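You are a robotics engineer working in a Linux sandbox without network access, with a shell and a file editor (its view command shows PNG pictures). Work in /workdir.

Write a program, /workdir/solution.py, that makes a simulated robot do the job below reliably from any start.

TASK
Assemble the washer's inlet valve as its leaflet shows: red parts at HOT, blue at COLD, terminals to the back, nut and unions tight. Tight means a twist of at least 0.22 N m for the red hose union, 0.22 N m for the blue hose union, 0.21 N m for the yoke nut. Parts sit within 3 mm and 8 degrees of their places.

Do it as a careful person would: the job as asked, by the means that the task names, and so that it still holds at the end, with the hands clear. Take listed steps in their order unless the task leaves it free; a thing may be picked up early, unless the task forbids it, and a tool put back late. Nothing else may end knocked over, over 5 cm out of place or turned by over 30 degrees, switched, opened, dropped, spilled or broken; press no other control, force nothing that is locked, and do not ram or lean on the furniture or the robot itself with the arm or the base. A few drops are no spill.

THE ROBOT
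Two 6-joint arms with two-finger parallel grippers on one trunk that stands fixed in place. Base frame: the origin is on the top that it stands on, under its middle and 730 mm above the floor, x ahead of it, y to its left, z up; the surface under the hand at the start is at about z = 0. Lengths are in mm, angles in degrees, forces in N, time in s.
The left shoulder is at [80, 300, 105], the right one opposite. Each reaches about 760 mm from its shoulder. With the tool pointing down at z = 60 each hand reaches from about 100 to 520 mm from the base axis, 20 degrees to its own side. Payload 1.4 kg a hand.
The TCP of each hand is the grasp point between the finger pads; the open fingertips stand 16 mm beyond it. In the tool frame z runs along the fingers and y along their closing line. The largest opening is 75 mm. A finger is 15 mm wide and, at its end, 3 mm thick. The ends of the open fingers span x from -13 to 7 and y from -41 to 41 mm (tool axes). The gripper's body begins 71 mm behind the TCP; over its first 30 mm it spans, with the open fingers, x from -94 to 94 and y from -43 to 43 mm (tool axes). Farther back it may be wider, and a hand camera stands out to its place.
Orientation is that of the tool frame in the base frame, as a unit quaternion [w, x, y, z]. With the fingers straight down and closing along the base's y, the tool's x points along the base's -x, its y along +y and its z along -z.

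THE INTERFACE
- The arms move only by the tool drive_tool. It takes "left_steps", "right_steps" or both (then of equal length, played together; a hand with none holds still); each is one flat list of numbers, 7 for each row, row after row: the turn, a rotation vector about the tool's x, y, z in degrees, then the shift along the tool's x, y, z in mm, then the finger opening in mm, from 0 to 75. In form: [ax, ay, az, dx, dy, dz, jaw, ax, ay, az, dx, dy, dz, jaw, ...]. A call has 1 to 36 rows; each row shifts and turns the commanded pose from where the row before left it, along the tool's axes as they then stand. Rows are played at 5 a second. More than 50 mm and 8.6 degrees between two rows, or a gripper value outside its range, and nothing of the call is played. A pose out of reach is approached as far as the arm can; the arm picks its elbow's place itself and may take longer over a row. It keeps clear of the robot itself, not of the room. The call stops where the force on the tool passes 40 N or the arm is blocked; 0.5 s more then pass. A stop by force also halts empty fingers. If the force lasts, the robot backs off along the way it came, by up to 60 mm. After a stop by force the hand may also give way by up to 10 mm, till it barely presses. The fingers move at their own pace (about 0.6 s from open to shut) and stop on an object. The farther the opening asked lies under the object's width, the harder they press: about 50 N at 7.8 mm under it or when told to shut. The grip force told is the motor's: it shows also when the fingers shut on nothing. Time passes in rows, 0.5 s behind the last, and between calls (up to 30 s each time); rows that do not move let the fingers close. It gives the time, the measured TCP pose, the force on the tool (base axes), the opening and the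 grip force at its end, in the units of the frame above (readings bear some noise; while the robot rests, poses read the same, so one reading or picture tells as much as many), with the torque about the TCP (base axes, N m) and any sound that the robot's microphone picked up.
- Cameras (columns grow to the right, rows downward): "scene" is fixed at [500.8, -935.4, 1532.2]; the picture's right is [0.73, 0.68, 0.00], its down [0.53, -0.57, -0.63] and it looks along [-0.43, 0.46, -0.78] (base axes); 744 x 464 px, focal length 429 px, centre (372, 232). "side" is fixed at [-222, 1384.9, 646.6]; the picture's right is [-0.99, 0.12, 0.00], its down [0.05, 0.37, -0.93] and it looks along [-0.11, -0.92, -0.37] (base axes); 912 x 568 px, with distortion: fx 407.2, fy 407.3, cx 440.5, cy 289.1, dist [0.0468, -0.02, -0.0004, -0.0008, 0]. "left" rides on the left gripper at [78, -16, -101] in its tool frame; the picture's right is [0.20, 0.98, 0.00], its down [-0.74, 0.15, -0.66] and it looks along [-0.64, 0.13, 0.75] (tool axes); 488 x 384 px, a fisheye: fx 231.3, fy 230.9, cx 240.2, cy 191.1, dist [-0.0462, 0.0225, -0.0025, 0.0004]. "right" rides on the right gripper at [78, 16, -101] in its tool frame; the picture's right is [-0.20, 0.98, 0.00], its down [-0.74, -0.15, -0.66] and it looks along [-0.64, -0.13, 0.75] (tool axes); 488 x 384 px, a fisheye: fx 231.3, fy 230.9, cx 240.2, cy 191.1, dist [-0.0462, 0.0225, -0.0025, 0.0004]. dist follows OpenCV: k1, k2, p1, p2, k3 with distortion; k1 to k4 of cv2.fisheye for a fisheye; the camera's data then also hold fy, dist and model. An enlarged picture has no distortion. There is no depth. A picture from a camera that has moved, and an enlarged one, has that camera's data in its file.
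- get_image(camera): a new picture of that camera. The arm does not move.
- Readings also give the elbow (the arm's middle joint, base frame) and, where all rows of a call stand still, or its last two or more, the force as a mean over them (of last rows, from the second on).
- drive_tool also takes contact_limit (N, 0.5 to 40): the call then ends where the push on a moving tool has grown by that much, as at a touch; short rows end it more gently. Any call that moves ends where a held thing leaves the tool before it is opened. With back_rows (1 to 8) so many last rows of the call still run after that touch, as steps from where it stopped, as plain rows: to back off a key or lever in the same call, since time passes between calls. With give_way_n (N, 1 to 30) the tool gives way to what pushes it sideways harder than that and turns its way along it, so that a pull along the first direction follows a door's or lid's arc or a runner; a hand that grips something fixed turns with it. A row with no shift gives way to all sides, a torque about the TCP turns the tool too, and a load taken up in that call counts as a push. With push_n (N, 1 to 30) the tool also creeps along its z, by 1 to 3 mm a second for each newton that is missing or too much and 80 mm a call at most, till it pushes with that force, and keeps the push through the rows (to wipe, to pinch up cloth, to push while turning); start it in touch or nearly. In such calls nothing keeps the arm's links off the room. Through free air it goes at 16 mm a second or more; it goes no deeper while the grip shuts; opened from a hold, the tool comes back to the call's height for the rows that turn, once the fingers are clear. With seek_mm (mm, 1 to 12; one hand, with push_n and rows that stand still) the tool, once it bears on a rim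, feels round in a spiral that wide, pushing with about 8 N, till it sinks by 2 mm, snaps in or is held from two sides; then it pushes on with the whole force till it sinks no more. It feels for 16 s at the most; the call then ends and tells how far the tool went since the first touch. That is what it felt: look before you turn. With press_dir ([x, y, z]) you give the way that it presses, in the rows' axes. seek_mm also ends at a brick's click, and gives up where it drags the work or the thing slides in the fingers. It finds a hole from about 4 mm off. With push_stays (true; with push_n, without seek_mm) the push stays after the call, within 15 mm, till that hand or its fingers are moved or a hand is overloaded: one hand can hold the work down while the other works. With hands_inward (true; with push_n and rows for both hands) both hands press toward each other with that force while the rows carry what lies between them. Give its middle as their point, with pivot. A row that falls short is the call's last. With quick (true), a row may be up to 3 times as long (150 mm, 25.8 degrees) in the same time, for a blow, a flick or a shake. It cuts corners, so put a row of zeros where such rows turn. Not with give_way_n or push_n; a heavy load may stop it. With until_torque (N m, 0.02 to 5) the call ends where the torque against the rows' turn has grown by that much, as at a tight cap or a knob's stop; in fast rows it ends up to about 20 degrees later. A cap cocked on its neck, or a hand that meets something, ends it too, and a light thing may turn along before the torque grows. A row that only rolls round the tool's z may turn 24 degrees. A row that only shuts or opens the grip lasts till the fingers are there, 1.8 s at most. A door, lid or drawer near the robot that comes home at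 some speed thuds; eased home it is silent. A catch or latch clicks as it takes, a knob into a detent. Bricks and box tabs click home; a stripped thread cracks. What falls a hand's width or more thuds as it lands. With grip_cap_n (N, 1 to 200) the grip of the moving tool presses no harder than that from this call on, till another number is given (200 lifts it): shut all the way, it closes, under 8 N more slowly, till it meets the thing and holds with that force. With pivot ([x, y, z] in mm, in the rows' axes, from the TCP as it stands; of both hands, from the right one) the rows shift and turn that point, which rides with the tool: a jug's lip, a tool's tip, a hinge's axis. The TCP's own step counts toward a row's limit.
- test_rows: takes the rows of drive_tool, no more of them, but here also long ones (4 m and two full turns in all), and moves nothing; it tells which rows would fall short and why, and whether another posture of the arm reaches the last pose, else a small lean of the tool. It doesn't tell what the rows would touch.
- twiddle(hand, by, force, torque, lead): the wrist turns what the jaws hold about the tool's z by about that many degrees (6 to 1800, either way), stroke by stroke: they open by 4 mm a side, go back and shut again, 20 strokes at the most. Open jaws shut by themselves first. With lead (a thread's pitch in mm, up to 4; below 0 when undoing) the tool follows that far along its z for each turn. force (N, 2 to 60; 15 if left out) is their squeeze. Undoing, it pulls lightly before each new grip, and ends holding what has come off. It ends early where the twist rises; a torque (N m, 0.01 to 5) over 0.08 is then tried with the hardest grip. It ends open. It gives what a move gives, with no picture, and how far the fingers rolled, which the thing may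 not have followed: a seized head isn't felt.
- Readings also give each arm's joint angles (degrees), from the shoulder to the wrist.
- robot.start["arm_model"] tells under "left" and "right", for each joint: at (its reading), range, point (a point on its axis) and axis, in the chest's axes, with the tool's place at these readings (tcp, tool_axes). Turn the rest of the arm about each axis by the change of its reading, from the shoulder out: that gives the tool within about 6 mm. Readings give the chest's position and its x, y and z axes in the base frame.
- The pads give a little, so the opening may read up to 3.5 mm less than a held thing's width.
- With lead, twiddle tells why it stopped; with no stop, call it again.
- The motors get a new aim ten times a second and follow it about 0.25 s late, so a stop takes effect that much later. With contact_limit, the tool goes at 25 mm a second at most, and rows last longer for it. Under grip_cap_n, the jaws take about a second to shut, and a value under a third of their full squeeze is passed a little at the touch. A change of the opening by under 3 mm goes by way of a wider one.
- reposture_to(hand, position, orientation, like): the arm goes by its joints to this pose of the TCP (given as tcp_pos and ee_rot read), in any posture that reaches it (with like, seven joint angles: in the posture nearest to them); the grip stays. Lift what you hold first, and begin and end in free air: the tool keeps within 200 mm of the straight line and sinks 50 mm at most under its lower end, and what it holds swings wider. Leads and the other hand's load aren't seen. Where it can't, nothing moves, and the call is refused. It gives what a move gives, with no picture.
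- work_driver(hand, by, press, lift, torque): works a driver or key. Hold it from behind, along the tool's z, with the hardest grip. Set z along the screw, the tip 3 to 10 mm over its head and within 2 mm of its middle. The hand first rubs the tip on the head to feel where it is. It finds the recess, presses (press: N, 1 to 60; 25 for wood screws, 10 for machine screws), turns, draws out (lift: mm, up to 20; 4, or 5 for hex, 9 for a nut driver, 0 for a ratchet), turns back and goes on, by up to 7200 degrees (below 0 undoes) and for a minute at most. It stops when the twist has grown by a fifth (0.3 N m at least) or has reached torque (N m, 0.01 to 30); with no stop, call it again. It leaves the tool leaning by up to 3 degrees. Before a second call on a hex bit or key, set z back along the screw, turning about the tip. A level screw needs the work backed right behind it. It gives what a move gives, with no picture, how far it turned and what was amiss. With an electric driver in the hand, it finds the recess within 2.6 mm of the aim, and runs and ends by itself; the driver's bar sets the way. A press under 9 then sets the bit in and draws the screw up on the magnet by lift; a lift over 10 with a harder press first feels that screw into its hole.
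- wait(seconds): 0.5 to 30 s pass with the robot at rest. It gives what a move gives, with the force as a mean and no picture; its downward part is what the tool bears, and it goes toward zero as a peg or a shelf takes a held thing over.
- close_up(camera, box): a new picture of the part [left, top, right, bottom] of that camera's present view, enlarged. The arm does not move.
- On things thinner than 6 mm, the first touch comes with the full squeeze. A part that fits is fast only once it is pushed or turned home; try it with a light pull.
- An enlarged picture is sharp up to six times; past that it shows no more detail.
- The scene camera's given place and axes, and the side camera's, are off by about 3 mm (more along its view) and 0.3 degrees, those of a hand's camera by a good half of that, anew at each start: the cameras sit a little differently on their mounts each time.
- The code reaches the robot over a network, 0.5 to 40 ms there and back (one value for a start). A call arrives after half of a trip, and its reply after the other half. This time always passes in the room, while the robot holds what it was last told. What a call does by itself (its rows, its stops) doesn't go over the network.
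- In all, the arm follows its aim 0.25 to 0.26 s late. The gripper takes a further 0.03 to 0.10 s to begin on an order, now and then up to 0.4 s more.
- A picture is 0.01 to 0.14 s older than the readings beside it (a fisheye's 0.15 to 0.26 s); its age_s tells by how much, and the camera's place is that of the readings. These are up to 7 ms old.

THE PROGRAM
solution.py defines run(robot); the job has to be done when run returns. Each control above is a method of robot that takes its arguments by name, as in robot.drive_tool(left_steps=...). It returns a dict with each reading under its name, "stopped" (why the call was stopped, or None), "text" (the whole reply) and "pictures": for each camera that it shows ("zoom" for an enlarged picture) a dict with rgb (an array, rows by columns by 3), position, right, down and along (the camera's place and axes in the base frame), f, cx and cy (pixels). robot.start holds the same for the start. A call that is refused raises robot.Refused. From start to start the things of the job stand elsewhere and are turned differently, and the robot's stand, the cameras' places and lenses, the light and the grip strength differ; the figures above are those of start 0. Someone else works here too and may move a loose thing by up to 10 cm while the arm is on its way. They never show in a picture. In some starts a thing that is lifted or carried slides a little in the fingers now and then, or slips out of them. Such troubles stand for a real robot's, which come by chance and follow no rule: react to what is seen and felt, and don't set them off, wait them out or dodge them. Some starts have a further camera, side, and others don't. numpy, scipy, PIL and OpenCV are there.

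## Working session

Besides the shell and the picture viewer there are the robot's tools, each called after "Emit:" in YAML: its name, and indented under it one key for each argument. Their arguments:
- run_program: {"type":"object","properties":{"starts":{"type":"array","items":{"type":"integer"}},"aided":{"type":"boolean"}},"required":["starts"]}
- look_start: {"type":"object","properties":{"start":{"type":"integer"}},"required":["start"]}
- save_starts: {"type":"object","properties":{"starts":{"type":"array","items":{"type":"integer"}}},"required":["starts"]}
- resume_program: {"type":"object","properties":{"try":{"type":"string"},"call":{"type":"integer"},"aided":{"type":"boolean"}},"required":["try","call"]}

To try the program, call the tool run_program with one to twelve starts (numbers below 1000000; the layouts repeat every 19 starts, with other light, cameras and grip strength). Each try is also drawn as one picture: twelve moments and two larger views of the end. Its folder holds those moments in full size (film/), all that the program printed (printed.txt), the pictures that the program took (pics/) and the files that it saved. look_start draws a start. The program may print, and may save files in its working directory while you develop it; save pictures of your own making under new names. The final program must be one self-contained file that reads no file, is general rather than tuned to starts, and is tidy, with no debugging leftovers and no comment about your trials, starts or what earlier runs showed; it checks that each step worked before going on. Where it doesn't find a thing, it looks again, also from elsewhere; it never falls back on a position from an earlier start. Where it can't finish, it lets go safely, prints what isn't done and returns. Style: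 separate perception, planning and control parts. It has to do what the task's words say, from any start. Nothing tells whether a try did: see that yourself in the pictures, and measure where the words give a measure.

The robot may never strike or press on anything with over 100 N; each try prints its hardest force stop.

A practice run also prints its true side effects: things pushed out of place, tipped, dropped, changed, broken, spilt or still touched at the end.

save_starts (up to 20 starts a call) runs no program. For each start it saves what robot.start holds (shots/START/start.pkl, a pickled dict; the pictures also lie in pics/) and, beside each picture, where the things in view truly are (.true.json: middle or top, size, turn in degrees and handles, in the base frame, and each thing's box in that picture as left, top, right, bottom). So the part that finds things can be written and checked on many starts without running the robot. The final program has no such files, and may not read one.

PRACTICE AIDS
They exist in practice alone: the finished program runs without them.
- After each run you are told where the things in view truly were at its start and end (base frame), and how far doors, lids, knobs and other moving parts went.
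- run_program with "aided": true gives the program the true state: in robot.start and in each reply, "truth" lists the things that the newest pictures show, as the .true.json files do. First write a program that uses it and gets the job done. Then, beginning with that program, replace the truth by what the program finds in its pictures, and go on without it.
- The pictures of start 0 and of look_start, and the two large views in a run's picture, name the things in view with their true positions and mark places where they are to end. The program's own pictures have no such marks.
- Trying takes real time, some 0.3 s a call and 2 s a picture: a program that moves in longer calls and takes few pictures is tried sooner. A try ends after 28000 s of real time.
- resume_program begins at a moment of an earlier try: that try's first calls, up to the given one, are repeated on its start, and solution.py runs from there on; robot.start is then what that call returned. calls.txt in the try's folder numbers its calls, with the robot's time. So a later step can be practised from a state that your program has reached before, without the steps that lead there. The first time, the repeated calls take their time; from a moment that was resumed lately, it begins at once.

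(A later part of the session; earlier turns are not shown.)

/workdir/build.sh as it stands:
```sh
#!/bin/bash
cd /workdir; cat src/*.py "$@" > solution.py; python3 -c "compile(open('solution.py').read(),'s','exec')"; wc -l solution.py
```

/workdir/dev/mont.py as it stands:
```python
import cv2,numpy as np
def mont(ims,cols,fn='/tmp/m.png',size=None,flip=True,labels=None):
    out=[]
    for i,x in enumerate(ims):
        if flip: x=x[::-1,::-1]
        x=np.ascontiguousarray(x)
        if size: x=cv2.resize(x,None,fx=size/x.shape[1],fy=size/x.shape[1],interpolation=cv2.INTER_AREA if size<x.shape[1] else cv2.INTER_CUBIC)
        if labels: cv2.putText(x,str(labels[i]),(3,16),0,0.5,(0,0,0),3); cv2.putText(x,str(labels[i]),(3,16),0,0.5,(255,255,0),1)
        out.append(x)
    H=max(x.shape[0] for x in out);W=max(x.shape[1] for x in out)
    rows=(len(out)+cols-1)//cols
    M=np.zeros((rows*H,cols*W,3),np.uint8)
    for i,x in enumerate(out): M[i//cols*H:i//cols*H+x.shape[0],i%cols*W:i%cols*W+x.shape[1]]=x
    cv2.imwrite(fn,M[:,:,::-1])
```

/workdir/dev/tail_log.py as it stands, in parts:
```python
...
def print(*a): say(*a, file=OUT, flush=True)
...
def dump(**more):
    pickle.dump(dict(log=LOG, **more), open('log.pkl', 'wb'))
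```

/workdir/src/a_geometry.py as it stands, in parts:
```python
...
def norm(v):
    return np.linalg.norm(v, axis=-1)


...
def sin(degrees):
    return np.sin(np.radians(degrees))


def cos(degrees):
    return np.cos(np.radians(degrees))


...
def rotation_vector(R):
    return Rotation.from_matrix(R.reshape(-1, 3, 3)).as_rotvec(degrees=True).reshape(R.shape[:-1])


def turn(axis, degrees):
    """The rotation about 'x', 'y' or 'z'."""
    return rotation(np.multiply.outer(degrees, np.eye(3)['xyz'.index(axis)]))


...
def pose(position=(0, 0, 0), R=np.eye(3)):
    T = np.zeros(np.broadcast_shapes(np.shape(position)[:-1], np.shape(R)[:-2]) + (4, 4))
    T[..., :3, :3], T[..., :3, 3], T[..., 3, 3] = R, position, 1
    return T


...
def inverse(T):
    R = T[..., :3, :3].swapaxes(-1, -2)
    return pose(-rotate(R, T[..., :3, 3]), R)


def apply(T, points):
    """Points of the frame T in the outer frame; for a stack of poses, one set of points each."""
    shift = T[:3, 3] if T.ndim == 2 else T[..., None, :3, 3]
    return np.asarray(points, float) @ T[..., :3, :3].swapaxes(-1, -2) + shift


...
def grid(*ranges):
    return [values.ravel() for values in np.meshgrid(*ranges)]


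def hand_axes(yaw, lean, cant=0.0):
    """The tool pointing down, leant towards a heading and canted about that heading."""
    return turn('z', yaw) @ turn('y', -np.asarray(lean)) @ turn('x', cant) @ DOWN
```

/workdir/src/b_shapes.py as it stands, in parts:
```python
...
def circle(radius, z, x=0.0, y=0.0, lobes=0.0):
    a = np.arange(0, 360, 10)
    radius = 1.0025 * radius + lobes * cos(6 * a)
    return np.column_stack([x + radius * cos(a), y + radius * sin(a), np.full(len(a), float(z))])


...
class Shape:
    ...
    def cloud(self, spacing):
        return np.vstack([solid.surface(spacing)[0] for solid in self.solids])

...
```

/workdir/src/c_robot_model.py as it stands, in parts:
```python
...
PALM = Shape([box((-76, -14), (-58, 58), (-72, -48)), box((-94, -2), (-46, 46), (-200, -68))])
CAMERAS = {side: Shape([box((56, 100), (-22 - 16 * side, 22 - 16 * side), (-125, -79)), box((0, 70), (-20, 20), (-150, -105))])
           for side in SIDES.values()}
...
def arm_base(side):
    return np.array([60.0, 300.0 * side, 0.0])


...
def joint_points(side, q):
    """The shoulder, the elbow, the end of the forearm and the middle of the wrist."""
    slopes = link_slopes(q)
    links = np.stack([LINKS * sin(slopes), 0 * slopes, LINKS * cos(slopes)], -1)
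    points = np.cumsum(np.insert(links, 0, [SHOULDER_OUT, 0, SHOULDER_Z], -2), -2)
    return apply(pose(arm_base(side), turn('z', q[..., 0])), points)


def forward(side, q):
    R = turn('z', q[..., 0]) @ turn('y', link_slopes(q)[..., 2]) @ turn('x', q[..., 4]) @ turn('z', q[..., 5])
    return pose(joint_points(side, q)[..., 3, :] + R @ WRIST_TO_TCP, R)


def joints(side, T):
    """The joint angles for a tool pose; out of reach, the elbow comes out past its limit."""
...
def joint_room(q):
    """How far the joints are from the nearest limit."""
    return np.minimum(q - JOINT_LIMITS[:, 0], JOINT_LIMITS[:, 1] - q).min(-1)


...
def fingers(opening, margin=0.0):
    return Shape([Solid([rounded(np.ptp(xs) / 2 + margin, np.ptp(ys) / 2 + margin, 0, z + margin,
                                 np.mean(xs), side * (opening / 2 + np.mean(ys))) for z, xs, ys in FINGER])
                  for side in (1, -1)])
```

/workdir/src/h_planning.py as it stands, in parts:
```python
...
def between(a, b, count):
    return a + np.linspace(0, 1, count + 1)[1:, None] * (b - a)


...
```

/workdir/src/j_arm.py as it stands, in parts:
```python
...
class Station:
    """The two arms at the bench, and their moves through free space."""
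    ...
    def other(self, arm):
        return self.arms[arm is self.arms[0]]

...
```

View /tmp/m.png

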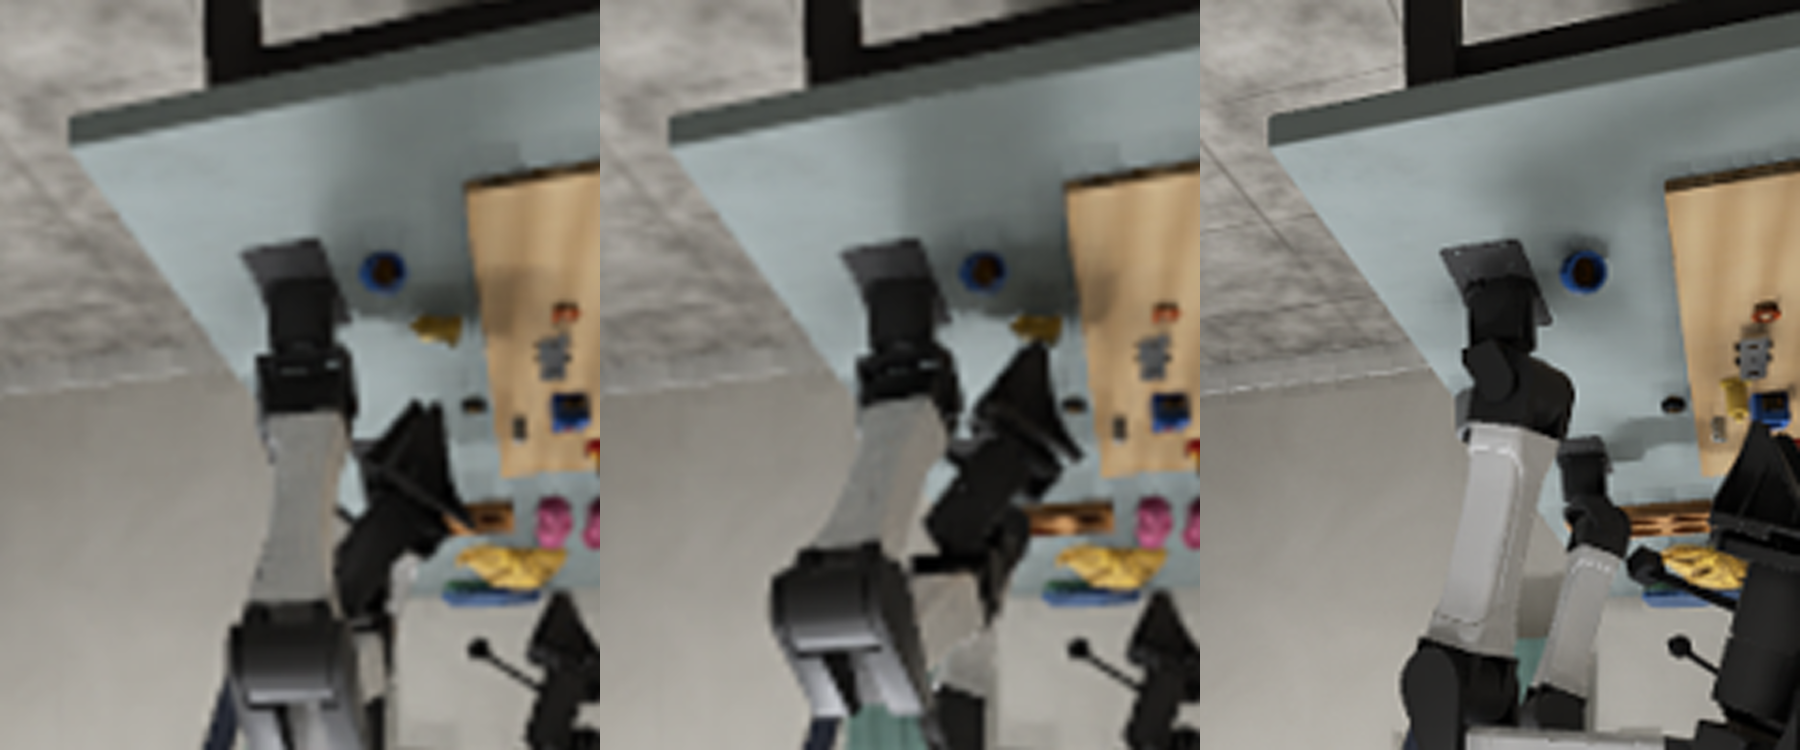

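```bash
cd /workdir; cat > dev/x7.py <<'E'

import pickle, time
def run(robot):
    st = Station(robot); arm = st.arms[0]; rng = np.random.default_rng(int(abs(robot.start['left_tcp_pos'][0]) * 10 + abs(robot.start['right_tcp_pos'][1]) * 1000))
    n = 200000
    b, r, z = rng.uniform(-110, 60, n), rng.uniform(60, 210, n), rng.uniform(8, 110, n)
    T = pose(arm_base(1) + np.c_[r * cos(b), r * sin(b), z], hand_axes(rng.uniform(-180, 180, n), rng.uniform(-50, 50, n), rng.uniform(-25, 25, n)))
    q = joints(1, T); ok = (joint_room(q) > 4) & (norm(forward(1, q)[:, :3, 3] - T[:, :3, 3]) < 0.5); q = q[ok]; T = T[ok]
    P = np.vstack([fingers(40).vertices, PALM.cloud(20), CAMERAS[1].vertices])
    out = []; t0 = time.time()
    for qi, Ti in zip(q, T):
        W = apply(Ti, P); d = norm((W - arm_base(1))[:, :2])[W[:, 2] < 170].min()
        if not 35 < d < 125 or W[:, 2].min() < 0: continue
        path = forward(1, np.vstack([arm.q, between(arm.q, qi * [1, 0, 0, 0, 1, 1] + arm.q * [0, 1, 1, 1, 0, 0], 2), qi]))
        steps = inverse(path[:-1]) @ path[1:]
        rows = np.c_[rotation_vector(steps[:, :3, :3]), steps[:, :3, 3], np.full(len(steps), 40)].round(3)
        try: text = robot.test_rows(left_steps=rows.ravel().tolist())['text']
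        except robot.Refused as e: text = 'REFUSED ' + str(e)
        out.append((qi, text))
        if time.time() - t0 > 200: break
    pickle.dump(out, open('tests.pkl', 'wb')); print(len(out))
E
./build.sh dev/x7.py
```

```text
2027 solution.py
```

Emit:
run_program:
  starts: [4,12]
  aided: true

```text
start 4: the program ran to its end; ended at 19 s after 1958 calls; force stops 0; side effects: none; picture: runs/028_start4/film.png
truly, at the start (base frame, mm): diaphragm middle [226.0, 158.0, 20.0], turned 113.0 degrees; plunger middle [299.0, 161.0, 26.0], turned -87.0 degrees; plunger guide middle [537.0, 300.0, 35.0], turned -112.0 degrees; red coil middle [189.0, -215.0, 17.0], turned -65.0 degrees; strainer middle [201.0, 39.0, 16.0], turned 8.0 degrees; hose washer middle [289.0, 110.0, 22.0], turned -90.0 degrees; diaphragm middle [535.0, -369.0, 20.0], turned -168.0 degrees; plunger middle [528.0, -205.0, 26.0], turned 36.0 degrees; plunger guide middle [300.0, -416.0, 35.0], turned -30.0 degrees; blue coil middle [439.0, 328.0, 29.0], turned 129.0 degrees; strainer middle [217.0, -101.0, 28.0], turned -53.0 degrees; hose washer middle [289.0, -270.0, 22.0], turned -90.0 degrees; coil yoke middle [279.0, -5.0, 22.0], turned -90.0 degrees; red hose union middle [364.0, -405.0, 35.0], turned -70.0 degrees; blue hose union middle [252.0, 229.0, 35.0], turned 88.0 degrees; yoke nut middle [313.0, -155.0, 21.0], turned -105.0 degrees
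truly, at the end (base frame, mm): diaphragm middle [226.0, 158.0, 20.0], turned 113.0 degrees; plunger middle [299.0, 161.0, 26.0], turned -87.0 degrees; plunger guide middle [537.0, 300.0, 35.0], turned -112.0 degrees; red coil middle [189.0, -215.0, 17.0], turned -65.0 degrees; strainer middle [201.0, 39.0, 16.0], turned 8.0 degrees; hose washer middle [289.0, 110.0, 22.0], turned -90.0 degrees; diaphragm middle [535.0, -369.0, 20.0], turned -168.0 degrees; plunger middle [528.0, -205.0, 26.0], turned 36.0 degrees; plunger guide middle [300.0, -416.0, 35.0], turned -30.0 degrees; blue coil middle [439.0, 328.0, 29.0], turned 129.0 degrees; strainer middle [217.0, -101.0, 28.0], turned -53.0 degrees; hose washer middle [289.0, -270.0, 22.0], turned -90.0 degrees; coil yoke middle [279.0, -5.0, 22.0], turned -90.0 degrees; red hose union middle [364.0, -405.0, 35.0], turned -70.0 degrees; blue hose union middle [252.0, 229.0, 35.0], turned 88.0 degrees; yoke nut middle [313.0, -155.0, 21.0], turned -105.0 degrees
1958

start 12: the program ran to its end; ended at 23 s after 1983 calls; force stops 0; side effects: none; picture: runs/028_start12/film.png
truly, at the start (base frame, mm): diaphragm middle [330.0, 328.0, 20.0], turned 116.0 degrees; plunger middle [367.0, 183.0, 26.0], turned 169.0 degrees; plunger guide middle [394.0, 364.0, 35.0], turned -109.0 degrees; red coil middle [468.0, -249.0, 29.0], turned -130.0 degrees; strainer middle [484.0, 332.0, 28.0], turned 120.0 degrees; hose washer middle [239.0, 210.0, 22.0], turned -90.0 degrees; diaphragm middle [354.0, -379.0, 20.0], turned 18.0 degrees; plunger middle [368.0, -327.0, 26.0], turned -175.0 degrees; plunger guide middle [229.0, -298.0, 35.0], turned -14.0 degrees; blue coil middle [316.0, 404.0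, 29.0], turned 126.0 degrees; strainer middle [231.0, -34.0, 28.0], turned 167.0 degrees; hose washer middle [239.0, -170.0, 22.0], turned -90.0 degrees; coil yoke middle [229.0, 95.0, 22.0], turned -90.0 degrees; red hose union middle [201.0, -235.0, 35.0], turned 10.0 degrees; blue hose union middle [192.0, 356.0, 35.0], turned 28.0 degrees; yoke nut middle [169.0, -32.0, 21.0], turned -35.0 degrees
truly, at the end (base frame, mm): diaphragm middle [330.0, 328.0, 20.0], turned 116.0 degrees; plunger middle [367.0, 183.0, 26.0], turned 169.0 degrees; plunger guide middle [394.0, 364.0, 35.0], turned -109.0 degrees; red coil middle [468.0, -249.0, 29.0], turned -130.0 degrees; strainer middle [484.0, 332.0, 28.0], turned 120.0 degrees; hose washer middle [239.0, 210.0, 22.0], turned -90.0 degrees; diaphragm middle [354.0, -379.0, 20.0], turned 18.0 degrees; plunger middle [368.0, -327.0, 26.0], turned -175.0 degrees; plunger guide middle [229.0, -298.0, 35.0], turned -14.0 degrees; blue coil middle [316.0, 404.0, 29.0], turned 126.0 degrees; strainer middle [231.0, -34.0, 28.0], turned 167.0 degrees; hose washer middle [239.0, -170.0, 22.0], turned -90.0 degrees; coil yoke middle [229.0, 95.0, 22.0], turned -90.0 degrees; red hose union middle [201.0, -235.0, 35.0], turned 10.0 degrees; blue hose union middle [192.0, 356.0, 35.0], turned 28.0 degrees; yoke nut middle [169.0, -32.0, 21.0], turned -35.0 degrees
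1983
```

```bash
cd /workdir; cat > dev/w10.py <<'E'
from lib import *
import re
D=sum([pickle.load(open(f'/workdir/runs/028_start{s}/tests.pkl','rb')) for s in (4,12)],[])
C=Counter(re.sub(r'[\d.]+','#',t)[:150] for q,t in D)
for k,v in C.most_common(8): print(v,k)
q=np.array([d[0] for d in D]);hit=np.array(["would meet" in d[1] for d in D]);other=np.array(["short" in d[1] for d in D])&~hit
print(hit.mean(),other.mean())
T=forward(1,q);B=inverse(pose(arm_base(1),turn('z',q[:,0])))@T
res={}
for n,s in (('fing',fingers(40)),('palm',PALM),('cam',CAMERAS[1])):
    P=apply(B,s.cloud(6));r=norm(P[...,:2])+1000*(P[...,2]>150);res[n]=r.min(1)
for n in res:
    o=np.min([res[m] for m in res if m!=n],0)
    print(n,[(lo,int(((res[n]>=lo)&(res[n]<lo+8)&(o>res[n]+12)).sum()),round(hit[(res[n]>=lo)&(res[n]<lo+8)&(o>res[n]+12)].mean(),2)) for lo in range(36,125,8)])
E
cd dev; python3 w10.py 2>&1 | grep -v Warn | sed 's/np.float64//g' | cut -c1-400
```

```text
2169 every row is in reach
1283 left hand would fall short: row # (row #: the arm would meet the robot's body; short by # mm and # degrees; no clear posture reaches the last pose fro
254 left hand would fall short: row #, # (row #: the arm would meet the robot's body; short by # mm and # degrees; no clear posture reaches the last pose 
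149 left hand would fall short: row #, # (row #: the arm would meet the robot's body; short by # mm and # degrees; another posture of the arm reaches the 
86 left hand would fall short: row # (row #: the arm would meet the robot's body; short by # mm and # degrees; another posture of the arm reaches the las
0.449632073077899 0.0
fing [(36, 26, (1.0)), (44, 42, (0.93)), (52, 56, (0.86)), (60, 50, (0.72)), (68, 41, (0.56)), (76, 48, (0.44)), (84, 43, (0.37)), (92, 46, (0.24)), (100, 45, (0.2)), (108, 41, (0.22)), (116, 41, (0.24)), (124, 16, (0.06))]
palm [(36, 121, (0.96)), (44, 136, (0.93)), (52, 131, (0.83)), (60, 143, (0.66)), (68, 124, (0.46)), (76, 124, (0.31)), (84, 145, (0.23)), (92, 114, (0.19)), (100, 132, (0.23)), (108, 103, (0.11)), (116, 89, (0.2)), (124, 4, (0.0))]
cam [(36, 83, (0.78)), (44, 116, (0.47)), (52, 91, (0.33)), (60, 96, (0.16)), (68, 93, (0.14)), (76, 83, (0.13)), (84, 80, (0.15)), (92, 66, (0.08)), (100, 60, (0.1)), (108, 53, (0.25)), (116, 39, (0.28)), (124, 16, (0.12))]
```

```bash
cd /workdir; cat > dev/w10.py <<'E'
from lib import *
import re
D=sum([pickle.load(open(f'/workdir/runs/028_start{s}/tests.pkl','rb')) for s in (4,12)],[])
print(Counter(re.findall(r'short: (row [\d, ]+)',t)[0] if 'short' in t else '-' for q,t in D))
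q=np.array([d[0] for d in D]);hit=np.array(["would meet" in d[1] for d in D])
T=forward(1,q);B=inverse(pose(arm_base(1)))@T
v=np.column_stack(grid(np.arange(-160,161,8.),np.arange(-120,121,8.),np.arange(-260,20,8.)))
inside=np.zeros((2,len(v)))
for b,h in zip(B,hit):
    P=apply(b,v);m=(norm(P[:,:2])<36)&(P[:,2]<130)&(P[:,2]>0);inside[int(h)]+=m
occ=(inside[0]==0)&(inside[1]>=6);unk=(inside[0]==0)&(inside[1]<6)
ims=[]
for ax,(a,b) in ((1,(0,2)),(0,(1,2)),(2,(0,1))):
    im=np.zeros((900,900,3),np.uint8)
    def px(p): return int(450+2.5*p[a]),int((760 if b==2 else 450)+2.5*p[b])
    for p in v[occ]: cv2.circle(im,px(p),7,(90,90,200),-1)
    for s in (fingers(40),PALM,CAMERAS[1]):
        for p in s.cloud(5): cv2.circle(im,px(p),1,(0,255,0),-1)
    ims.append(im)
mont(ims,3,size=560,labels=['x-z','y-z','x-y'])
E
cd dev; rm /tmp/m.png; python3 w10.py
```

```text
Counter({'-': 2169, 'row 3 ': 1368, 'row 2, 3 ': 403, 'row 2 ': 1})
```

View /tmp/m.png

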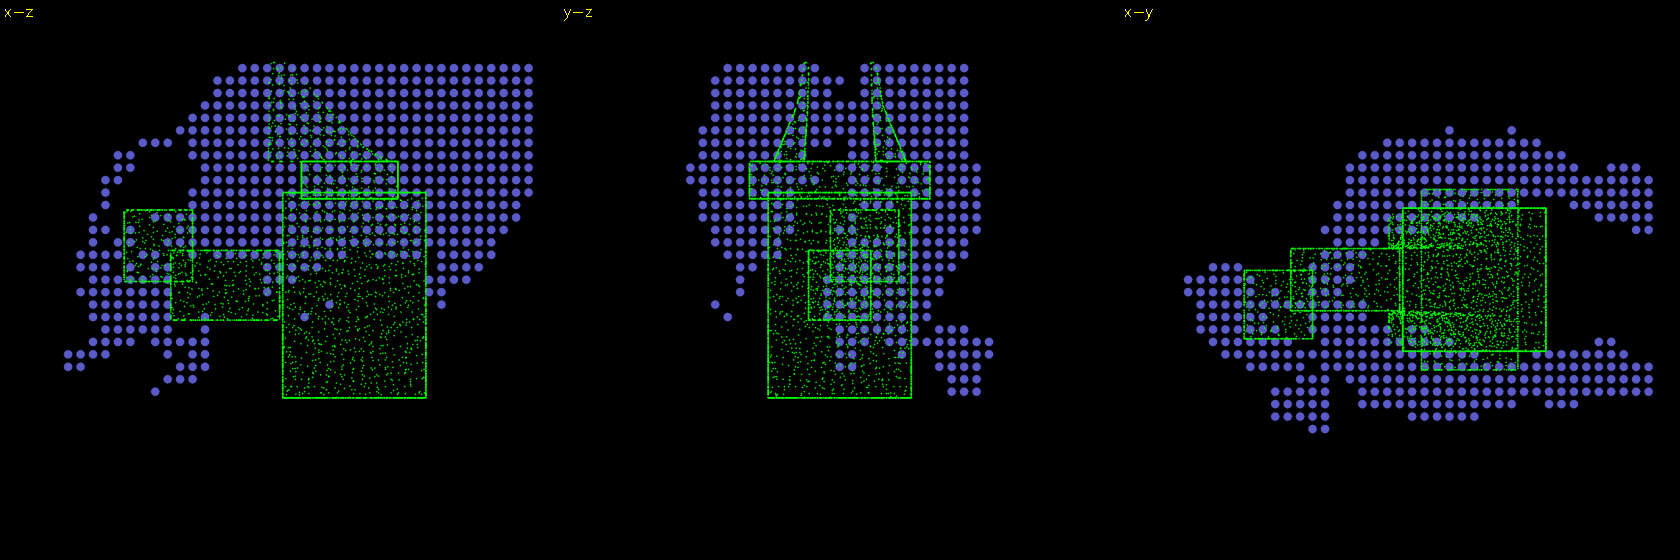

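```bash
cd /workdir; cat > dev/w10.py <<'E'
from lib import *
D=sum([pickle.load(open(f'/workdir/runs/028_start{s}/tests.pkl','rb')) for s in (4,12)],[])
q=np.array([d[0] for d in D]);hit=np.array(["would meet" in d[1] for d in D])
T=forward(1,q)
B=inverse(pose(arm_base(1),turn('z',q[:,0])))@T
parts={'fing':fingers(40),'palm':PALM,'cam':CAMERAS[1]}
F={};names=[]
for n,s in parts.items():
    c=np.vstack([s.vertices,s.cloud(10)]);P=apply(B,c);W=apply(T,c)
    r=norm(P[...,:2]);F[n+'_col']=np.hypot(r,np.maximum(P[...,2]-130,0)).min(1)
    d=np.maximum(np.abs(W-[60,300,0])-[36,100,4],0);F[n+'_plate']=norm(d).min(1)
    F[n+'_z']=W[...,2].min(1)
    J=apply(inverse(pose(arm_base(1),turn('z',q[:,0]))),joint_points(1,q));a,b=J[:,0,None],J[:,1,None]
    t=np.clip(np.sum((P-a)*(b-a),-1)/264**2,0,1);F[n+'_upper']=norm(P-a-t[...,None]*(b-a)).min(1)
    a,b=J[:,1,None],J[:,2,None]
    t=np.clip(np.sum((P-a)*(b-a),-1)/252**2,0,1);F[n+'_fore']=norm(P-a-t[...,None]*(b-a)).min(1)
for i in range(6): F[f'q{i}']=q[:,i];F[f'-q{i}']=-q[:,i]
left=np.ones(len(q),bool)
for it in range(9):
    best=None
    for k,f in F.items():
        o=np.argsort(f[left]);h=hit[left][o];gain=np.cumsum(np.where(h,1,-3));i=gain.argmax()
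        if best is None or gain[i]>best[0]: best=(gain[i],k,f[left][o][i],h[:i+1].sum(),(~h[:i+1]).sum())
    left&=F[best[1]]>best[2];print(best[1],round(best[2],1),'hits',best[3],'free',best[4],'hits left',hit[left].sum(),'of',left.sum())
for qq in q[left&hit][:12]: print(qq.round())
pickle.dump((F,hit,q),open('/tmp/F.pkl','wb'))
E
cd dev; python3 w10.py
```

```text
fing_col 75.7 hits 923 free 89 hits left 849 of 2929
q0 -86.8 hits 417 free 21 hits left 432 of 2491
fing_plate 22.4 hits 53 free 13 hits left 379 of 2425
cam_col 37.8 hits 20 free 3 hits left 359 of 2402
cam_plate 16.1 hits 6 free 0 hits left 353 of 2396
palm_upper 46.3 hits 59 free 18 hits left 294 of 2319
palm_plate 10.4 hits 1 free 0 hits left 293 of 2318
cam_upper 11.9 hits 1 free 0 hits left 292 of 2317
-q0 -106.3 hits 1 free 0 hits left 291 of 2316
[-82. -40. 140.  58.   8. -51.]
[ 48. -11. 130.  80.  16.  17.]
[-48. -26. 149.  64.  18. -63.]
[ -85.  -27.  149.   49.  -13. -100.]
[ 36.  -8. 139.  60.  -0.  25.]
[-84. -17. 134.  66.   9. -49.]
[-60.  -7. 136.  71.   4.  30.]
[-45. -11. 136.  69.   8. -38.]
[-74.   6. 132.  77. -11.  29.]
[ -14.  -32.  139.   78.  -17. -100.]
[ 76.  -6. 144.  61.  21. -24.]
[ 31. -54. 151.  59.  -6. 105.]
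```

```bash
cd /workdir; cat > dev/w11.py <<'E'
from lib import *
import re
D=sum([pickle.load(open(f'/workdir/runs/028_start{s}/tests.pkl','rb')) for s in (4,12)],[])
F,hit,q=pickle.load(open('/tmp/F.pkl','rb'))
ok=np.array(['short: row 2' not in d[1] for d in D]);T=forward(1,q)
B=inverse(pose(arm_base(1),turn('z',q[:,0])))@T
rng=np.random.default_rng(0)
def sphere_fit(left):
    best=None
    for frame,X in (('link1',B),('world',inverse(pose(arm_base(1)))@T)):
      for rep in range(12):
        p=np.r_[rng.uniform([-120,-80,-200],[120,80,0]),rng.uniform([-50,-50,0],[50,50,200])];sc=-1e9
        for it in range(500):
            p2=p+rng.normal(0,1,6)*30*(1-it/520)**2
            f=norm(apply(X[left],p2[None,:3])[:,0]-p2[3:]);o=np.argsort(f);h=hit[left][o];g=np.cumsum(np.where(h,1,-4));i=g.argmax()
            if g[i]>=sc: p,sc,res=p2,g[i],(f[o][i],h[:i+1].sum(),(~h[:i+1]).sum(),X)
        if best is None or sc>best[0]: best=(sc,frame,p,res)
    return best
left=ok.copy();print(hit[left].sum(),left.sum())
for k in range(7):
    sc,frame,p,(r,a,b,X)=sphere_fit(left);left&=norm(apply(X,p[None,:3])[:,0]-p[3:])>r
    print(frame,p.round(),round(r),a,b,'left',hit[left].sum(),flush=True)
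E
cd dev; python3 w11.py
```

```text
1368 3537
world [-34.   1. -57. -17.  -3.  77.] 145 794 21 left 574
world [ -31.  -13. -103. -317. -206.   72.] 343 133 0 left 441
world [-27.   0. -46. -36. -40.  18.] 148 71 3 left 370
link1 [114. -28. -91. -50.  -9.  62.] 110 54 0 left 316
link1 [-86.   2. -60.  25.   1. 106.] 102 41 0 left 275
world [ -5.  22. -13.  35.  78.  52.] 40 38 0 left 237
world [-12. -12. -46.  -6.  11. 119.] 108 28 0 left 209
```

```bash
cd /workdir; awk '/^== plunger guide at HOT/{p=1} p' runs/027_start3/out.txt | cut -c1-170 | head -120
```

```text
== plunger guide at HOT call 219 t 289.9 real 476 cpu 111 pics 116
   plan right staging at [195.  27.  16.] tilt 98 lean 75 stroke 0.0 [79. 33. 85. 72. 25. 82.] [ 65.   9. 125.  45.  35. -88.]
    recognise 116 [172.  29.  13.] ('plunger guide', array([196.7,  26.2,  17.7]), 98, 0.61) 0.2s
    recognise 117 [184.  59.  22.] None 6.2s
    recognise 118 [183.  10.  22.] None 5.7s
   plan right staging at [197.  26.  18.] tilt 98 lean 70 stroke 0.0 [81. 32. 87. 72. 30. 84.] [ 65.   9. 125.  45.  36. -87.]
    fit pick plunger guide [119] 0.7 [-1.88 -0.27 -0.73 -2.03  0.41 -0.16]
     line pick [ 1.46  2.03  2.78  0.95 -0.19  0.18] F [0.6 0.6 6.1] M [0.1  0.07 0.04] w 51.0 ff 0.2
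     line pick [ 2.22  1.94  2.24 -0.12 -1.15  0.59] F [-0.8 -1.7 11.6] M [0.3  0.04 0.01] w 50.8 ff 0.1
     line pick [ 1.41  1.52  1.62  0.35 -1.03  0.08] F [-1.6  4.7 14. ] M [ 0.26 -0.04  0.1 ] w 51.0 ff 0.1
     line pick [ 1.55  1.35  1.19  0.37 -0.02 -0.36] F [-2.6  0.5 16.3] M [ 0.42 -0.04  0.07] w 50.8 ff 0.0
     line pick [ 0.95  0.34  0.52  0.21 -0.14 -0.25] F [-1.4  3.  19.9] M [0.44 0.   0.03] w 50.8 ff 0.1
     shut F [-1.1  5.7 16.1] M [ 0.14 -0.03  0.02] w 22.0 ff 25.9
    fit check_load plunger guide [120] 0.71 [ 1.74  0.03  0.41 -0.16  0.77  0.02]
plunger guide at HOT: there is no clear way
      [238] stopped: touch
     line set_down [-0.48  0.56  9.23  0.3  -0.11 -0.02] F [-2.4 -3.8 -1.2] M [ 0.02 -0.02 -0.02] w 21.8 ff 25.9
     press  [ 0.2   0.17 -1.4 ] F [-3.7 -3.9  0.3] M [-0.1  -0.07  0.02] w 21.8 ff 25.7
    recognise 122 [295. 144.  22.] ('plunger guide', array([276.2, 154.9,  12.4]), 0, 0.74) 0.1s
    recognise 123 [275.  98.  22.] None 0.9s
   survey done; missing [] 16 call 246 t 337.8 real 532 cpu 127 pics 124
== plunger guide at HOT call 246 t 337.8 real 532 cpu 127 pics 124
   plan right final at [276. 155.  12.] tilt 0 lean 20 stroke 0.0 [66. 45. 58. 54.  1. -0.] [36. 35. 67. 59. 12. 33.]
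    recognise 124 [276. 155.  35.] ('plunger guide', array([277.7, 154.4,  12.8]), 0, 0.7) 0.2s
    recognise 125 [276.  93.  22.] ('hose washer', array([287.8, 110.6,  21.1]), 0, 0.79) 2.9s
    recognise 126 [332. 153.  22.] None 4.1s
   plan right final at [278. 154.  13.] tilt 0 lean 20 stroke 0.0 [66. 45. 59. 53.  0. -1.] [36. 35. 67. 59. 12. 33.]
    fit pick plunger guide [127] 0.73 [ 0.29 -0.6   0.92  0.24 -0.1   1.47]
     line pick [ 0.66  0.16 -0.02  0.39 -0.15 -0.12] F [0.7 3.1 0.2] M [-0.05 -0.04 -0.03] w 51.0 ff 0.2
     shut F [-1.5 -3.  -0.2] M [0.02 0.01 0.  ] w 21.8 ff 26.5
    fit check_load plunger guide [128] 0.69 [ 0.75  1.45  2.48  0.1   0.1  -0.53]
    fit check_base valve [129] 0.21 [-28.15 -11.08  -1.81   0.24  -0.09  -0.76]
    anchor left 129 [-0.28  0.36 -0.92  0.33  0.38  0.52] 
    fit check_base valve [130] 0.11 [24.44  8.16 -0.12  0.35 -1.14  0.46]
    anchor right 130 [-1.95  0.45 -0.42 -0.24 -0.1   0.28] 
    fit check_base plunger [130, 129] 0.11 [-0.64  0.79 -1.48 -2.06 -1.45  0.01]
plunger guide at HOT: the plunger under it is out of place
      [266] stopped: touch
     line set_down [-0.42 -0.92  6.02  0.11  0.01 -0.33] F [-3.  -1.8 -0.2] M [0.01 0.01 0.  ] w 21.8 ff 26.4
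     press  [-0.2  -0.11 -0.2 ] F [1.6 2.6 5.7] M [-0.1   0.11  0.03] w 21.8 ff 26.4
    fit find_again valve [131] 0.18 [-25.65  -8.29  -0.19   0.2   -0.3    3.34]
    anchor left 131 [-0.81  2.17 -0.04  0.33  0.02  0.08] 
    fit find_again valve [132] 0.11 [15.09 10.73  3.54  0.73 -0.58  0.98]
    anchor right 132 [-1.79  1.43 -0.47 -0.32  0.3  -0.21] 
    fit find_again plunger [132, 131] 0.14 [ -5.46   0.65  -9.83  -8.58 -13.29  -0.68]
    fit find_again valve [133] 0.18 [-27.88  -8.69  -0.84  -0.43   0.06   1.22]
    anchor left 133 [-0.01 -0.01  0.88  0.49 -0.38 -0.  ] VALVE MOVED [ 1.9  -2.9   0.    0.    0.    0.15]
    fit find_again valve [134] 0.11 [12.68 15.05  1.86  0.39 -0.25  1.  ]
    anchor right 134 [-1.85 -0.21  2.97 -0.41 -0.2   0.48] 
    fit find_again plunger [134, 133] 0.13 [ -5.88   1.65  -9.36  -5.28 -12.94   0.55]
    recognise 136 [448.   7.  22.] ('plunger', array([442.2, -19.2,  54.6]), 87, 0.33) 0.5s
   survey done; missing [] 16 call 281 t 396.1 real 596 cpu 144 pics 138
== plunger at HOT call 281 t 396.1 real 596 cpu 144 pics 138
   plan left final at [442. -19.  55.] tilt 87 lean 45 stroke 0.0 [-31.  23.  99.  22.  26.  39.] [ -23.   49.   65.   58.   48. -100.]
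    recognise 138 [439.  -6.  55.] None 0.6s
plunger at HOT: it is not where it was
    recognise 140 [467.  25.  22.] None 0.6s
    recognise 141 [456.   9.  22.] None 0.6s
    recognise 142 [428. -33.  56.] ('plunger', array([417. , -34.3,  47.8]), 0, 0.58) 0.3s
    recognise 143 [448.  38.  22.] None 1.0s
   survey done; missing [] 16 call 293 t 412.3 real 612 cpu 148 pics 144
== plunger at HOT call 293 t 412.3 real 612 cpu 148 pics 144
   plan right final at [417. -34.  48.] tilt 0 lean 20 stroke 0.0 [39. 29. 78. 50.  3.  6.] [36. 35. 68. 58. 12. 33.]
    recognise 144 [417. -34.  62.] ('plunger', array([415.1, -34.6,  45.8]), 0, 0.58) 0.6s
   plan right final at [415. -35.  46.] tilt 0 lean 15 stroke 0.0 [38. 34. 70. 59.  6. 21.] [ 34.  39.  61.  62.  -2. -12.]
    recognise 145 [415. -35.  60.] ('plunger', array([410.9, -34.9,  47.8]), 0, 0.64) 0.2s
    fit pick plunger [146] 0.69 [ 2.97 -2.02  1.49  0.02  0.26 -0.81]
    fit pick plunger [147] 0.7 [ 0.15  0.4  -0.22  0.18 -0.01 -0.43]
     line pick [ 0.11  0.99 -0.7  -0.08 -0.04  0.21] F [1.2 1.3 1.8] M [-0.04  0.    0.01] w 37.7 ff 0.1
     line pick [-0.26 -0.69 -1.67 -0.05  0.08 -0.13] F [4.8 3.  1.5] M [0.02 0.02 0.07] w 37.7 ff 0.0
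     line pick [ 0.78  0.4   0.18  0.08 -0.14 -0.11] F [-0.6 -0.1 -1. ] M [-0.03  0.03  0.01] w 37.7 ff 0.2
     line pick [ 0.5   0.81  0.37  0.08 -0.14 -0.11] F [2.2 1.8 0.4] M [ 0.   -0.02  0.03] w 37.7 ff 0.0
     line pick [-1.46 -0.94 -0.93  0.05  0.33 -0.24] F [3.  2.3 0.3] M [ 0.    0.   -0.02] w 37.7 ff 0.2
     shut F [-0.7  0.5  0.2] M [ 0.02 -0.03  0.02] w 8.6 ff 36.3
    fit check_load plunger [148] 0.61 [-0.02  0.13  0.37  0.37 -0.82  0.01]
    fit check_base valve [149] 0.1 [31.56  7.4  -1.28 -0.01  0.64 -0.49]
    anchor left 149 [-1.18 -1.92 -0.71  0.06 -0.14 -0.34] 
    fit check_base valve [150] 0.22 [-24.27   8.55   1.48  -0.37  -0.12  12.35]
    anchor right 150 [ 0.2  -0.14 -3.4  -0.03 -0.01 -0.16] 
    fit check_base diaphragm [150, 149] 0.08 [ 2.52 -0.11 -0.62  0.04  2.57  0.02]
plunger at HOT: the diaphragm under it is out of place
      [318] stopped: touch
     line set_down [-0.45 -1.25  3.66 -0.27  0.24  0.07] F [-2.3 -2.   0.3] M [ 0.01 -0.03 -0.05] w 8.7 ff 37.3
     press  [-0.11 -0.11 -0.06] F [1.3 0.9 5.3] M [-0.03  0.08 -0.01] w 8.7 ff 37.2
    fit find_again valve [151] 0.2 [-31.03  -8.91  -0.62   0.26  -0.43  -0.96]
    anchor left 151 [ 0.25  0.45 -0.33  0.43 -0.06 -0.44] 
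    fit find_again valve [152] 0.12 [20.68 -2.78 -1.69 -0.15  0.42 -0.62]
    anchor right 152 [-1.99 -0.1  -0.37 -0.26  0.05  0.09] 
    fit find_again diaphragm [152, 151] 0.09 [-5.6   1.01 -3.96 -5.16 -1.78  0.87]
    fit find_again valve [153] 0.22 [-29.39  -7.25  -0.12  -0.24  -0.6    0.61]
    anchor left 153 [-0.43 -0.48  0.56  0.1   0.1  -0.48] 
    fit find_again valve [154] 0.14 [13.79  1.21  1.63  0.88 -0.06  1.41]
    anchor right 154 [-0.46  0.2   0.57 -0.49  0.16 -0.07] 
    fit find_again diaphragm [154, 153] 0.08 [ -8.99   4.36  -3.25  -6.55 -10.26   2.25]
    recognise 156 [414. -32.  56.] ('diaphragm', array([413.9, -35.7,  45.6]), 0, 0.55) 0.2s
   survey done; missing [] 16 call 331 t 465.9 real 663 cpu 159 pics 157
== diaphragm at HOT call 331 t 465.9 real 663 cpu 159 pics 157
   plan right final at [414. -36.  46.] tilt 0 lean 15 stroke 0.0 [38. 34. 71. 58.  3. 10.] [ 34.  41.  61.  64.  -9. -41.]
    recognise 157 [414. -36.  53.] ('diaphragm', array([411.7, -36.7,  43.7]), 0, 0.64) 0.2s
   plan right final at [412. -37.  44.] tilt 0 lean 15 stroke 0.0 [38. 34. 72. 57.  3. 10.] [ 34.  41.  61.  64.  -9. -41.]
    fit pick diaphragm [158] 0.47 [-3.28 -9.4  -1.84 -0.81 -0.32 -0.1 ]
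      [338] stopped: stopped in row 4 (right hand): the force on the tool passed its limit at 45 N (the readings are from after the
    fit pick diaphragm [159] 0.06 [ 1.85  0.86  1.34 -0.25 -0.05 -0.03]
diaphragm at HOT: it is not where it was
    recognise 161 [416. -33.  56.] ('diaphragm', array([413.7, -37. ,  45. ]), 0, 0.55) 0.2s
   survey done; missing [] 16 call 345 t 483.1 real 681 cpu 161 pics 162
== diaphragm at HOT call 345 t 483.1 real 681 cpu 161 pics 162
   plan right final at [414. -37.  45.] tilt 0 lean 15 stroke 0.0 [38. 34. 71. 58.  6. 19.] [ 34.  41.  61.  64.  -9. -41.]
    recognise 162 [414. -37.  53.] ('diaphragm', array([413.6, -40. ,  43.1]), 0, 0.59) 0.2s
   plan right final at [414. -40.  43.] tilt 0 lean 15 stroke 0.0 [38. 34. 72. 58.  5. 19.] [ 34.  41.  61.  64.  -9. -41.]
    fit pick diaphragm [163] 0.55 [-5.25 -6.68 -1.92 -0.87 -0.68 -0.36]
      [352] stopped: stopped in row 4 (right hand): the force on the tool passed its limit at 43 N (the readings are from after the
    fit pick diaphragm [164] 0.9 [-3.93  6.41 -0.87 -0.06 -0.02 -1.24]
    fit pick diaphragm [165] 0.61 [ 8.41 -4.01  1.4  -0.33  0.64  0.31]
      [356] stopped: touch
     line pick [-5.23 23.43  8.33  5.83 -0.17 -0.42] F [-3.3 -1.7 -0.5] M [ 0.07 -0.01  0.  ] w 44.1 ff 1.1
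      [357] stopped: touch
     line pick [-3.23 23.61  8.76  6.1   0.11  0.06] F [1.1 1.  1.3] M [ 0.07 -0.04 -0.02] w 43.9 ff 0.0
      [358] stopped: touch
     line pick [-3.16 23.12  8.41  6.41  0.49  0.09] F [0.2 0.6 1.4] M [-0.02  0.    0.02] w 44.2 ff 1.5
```

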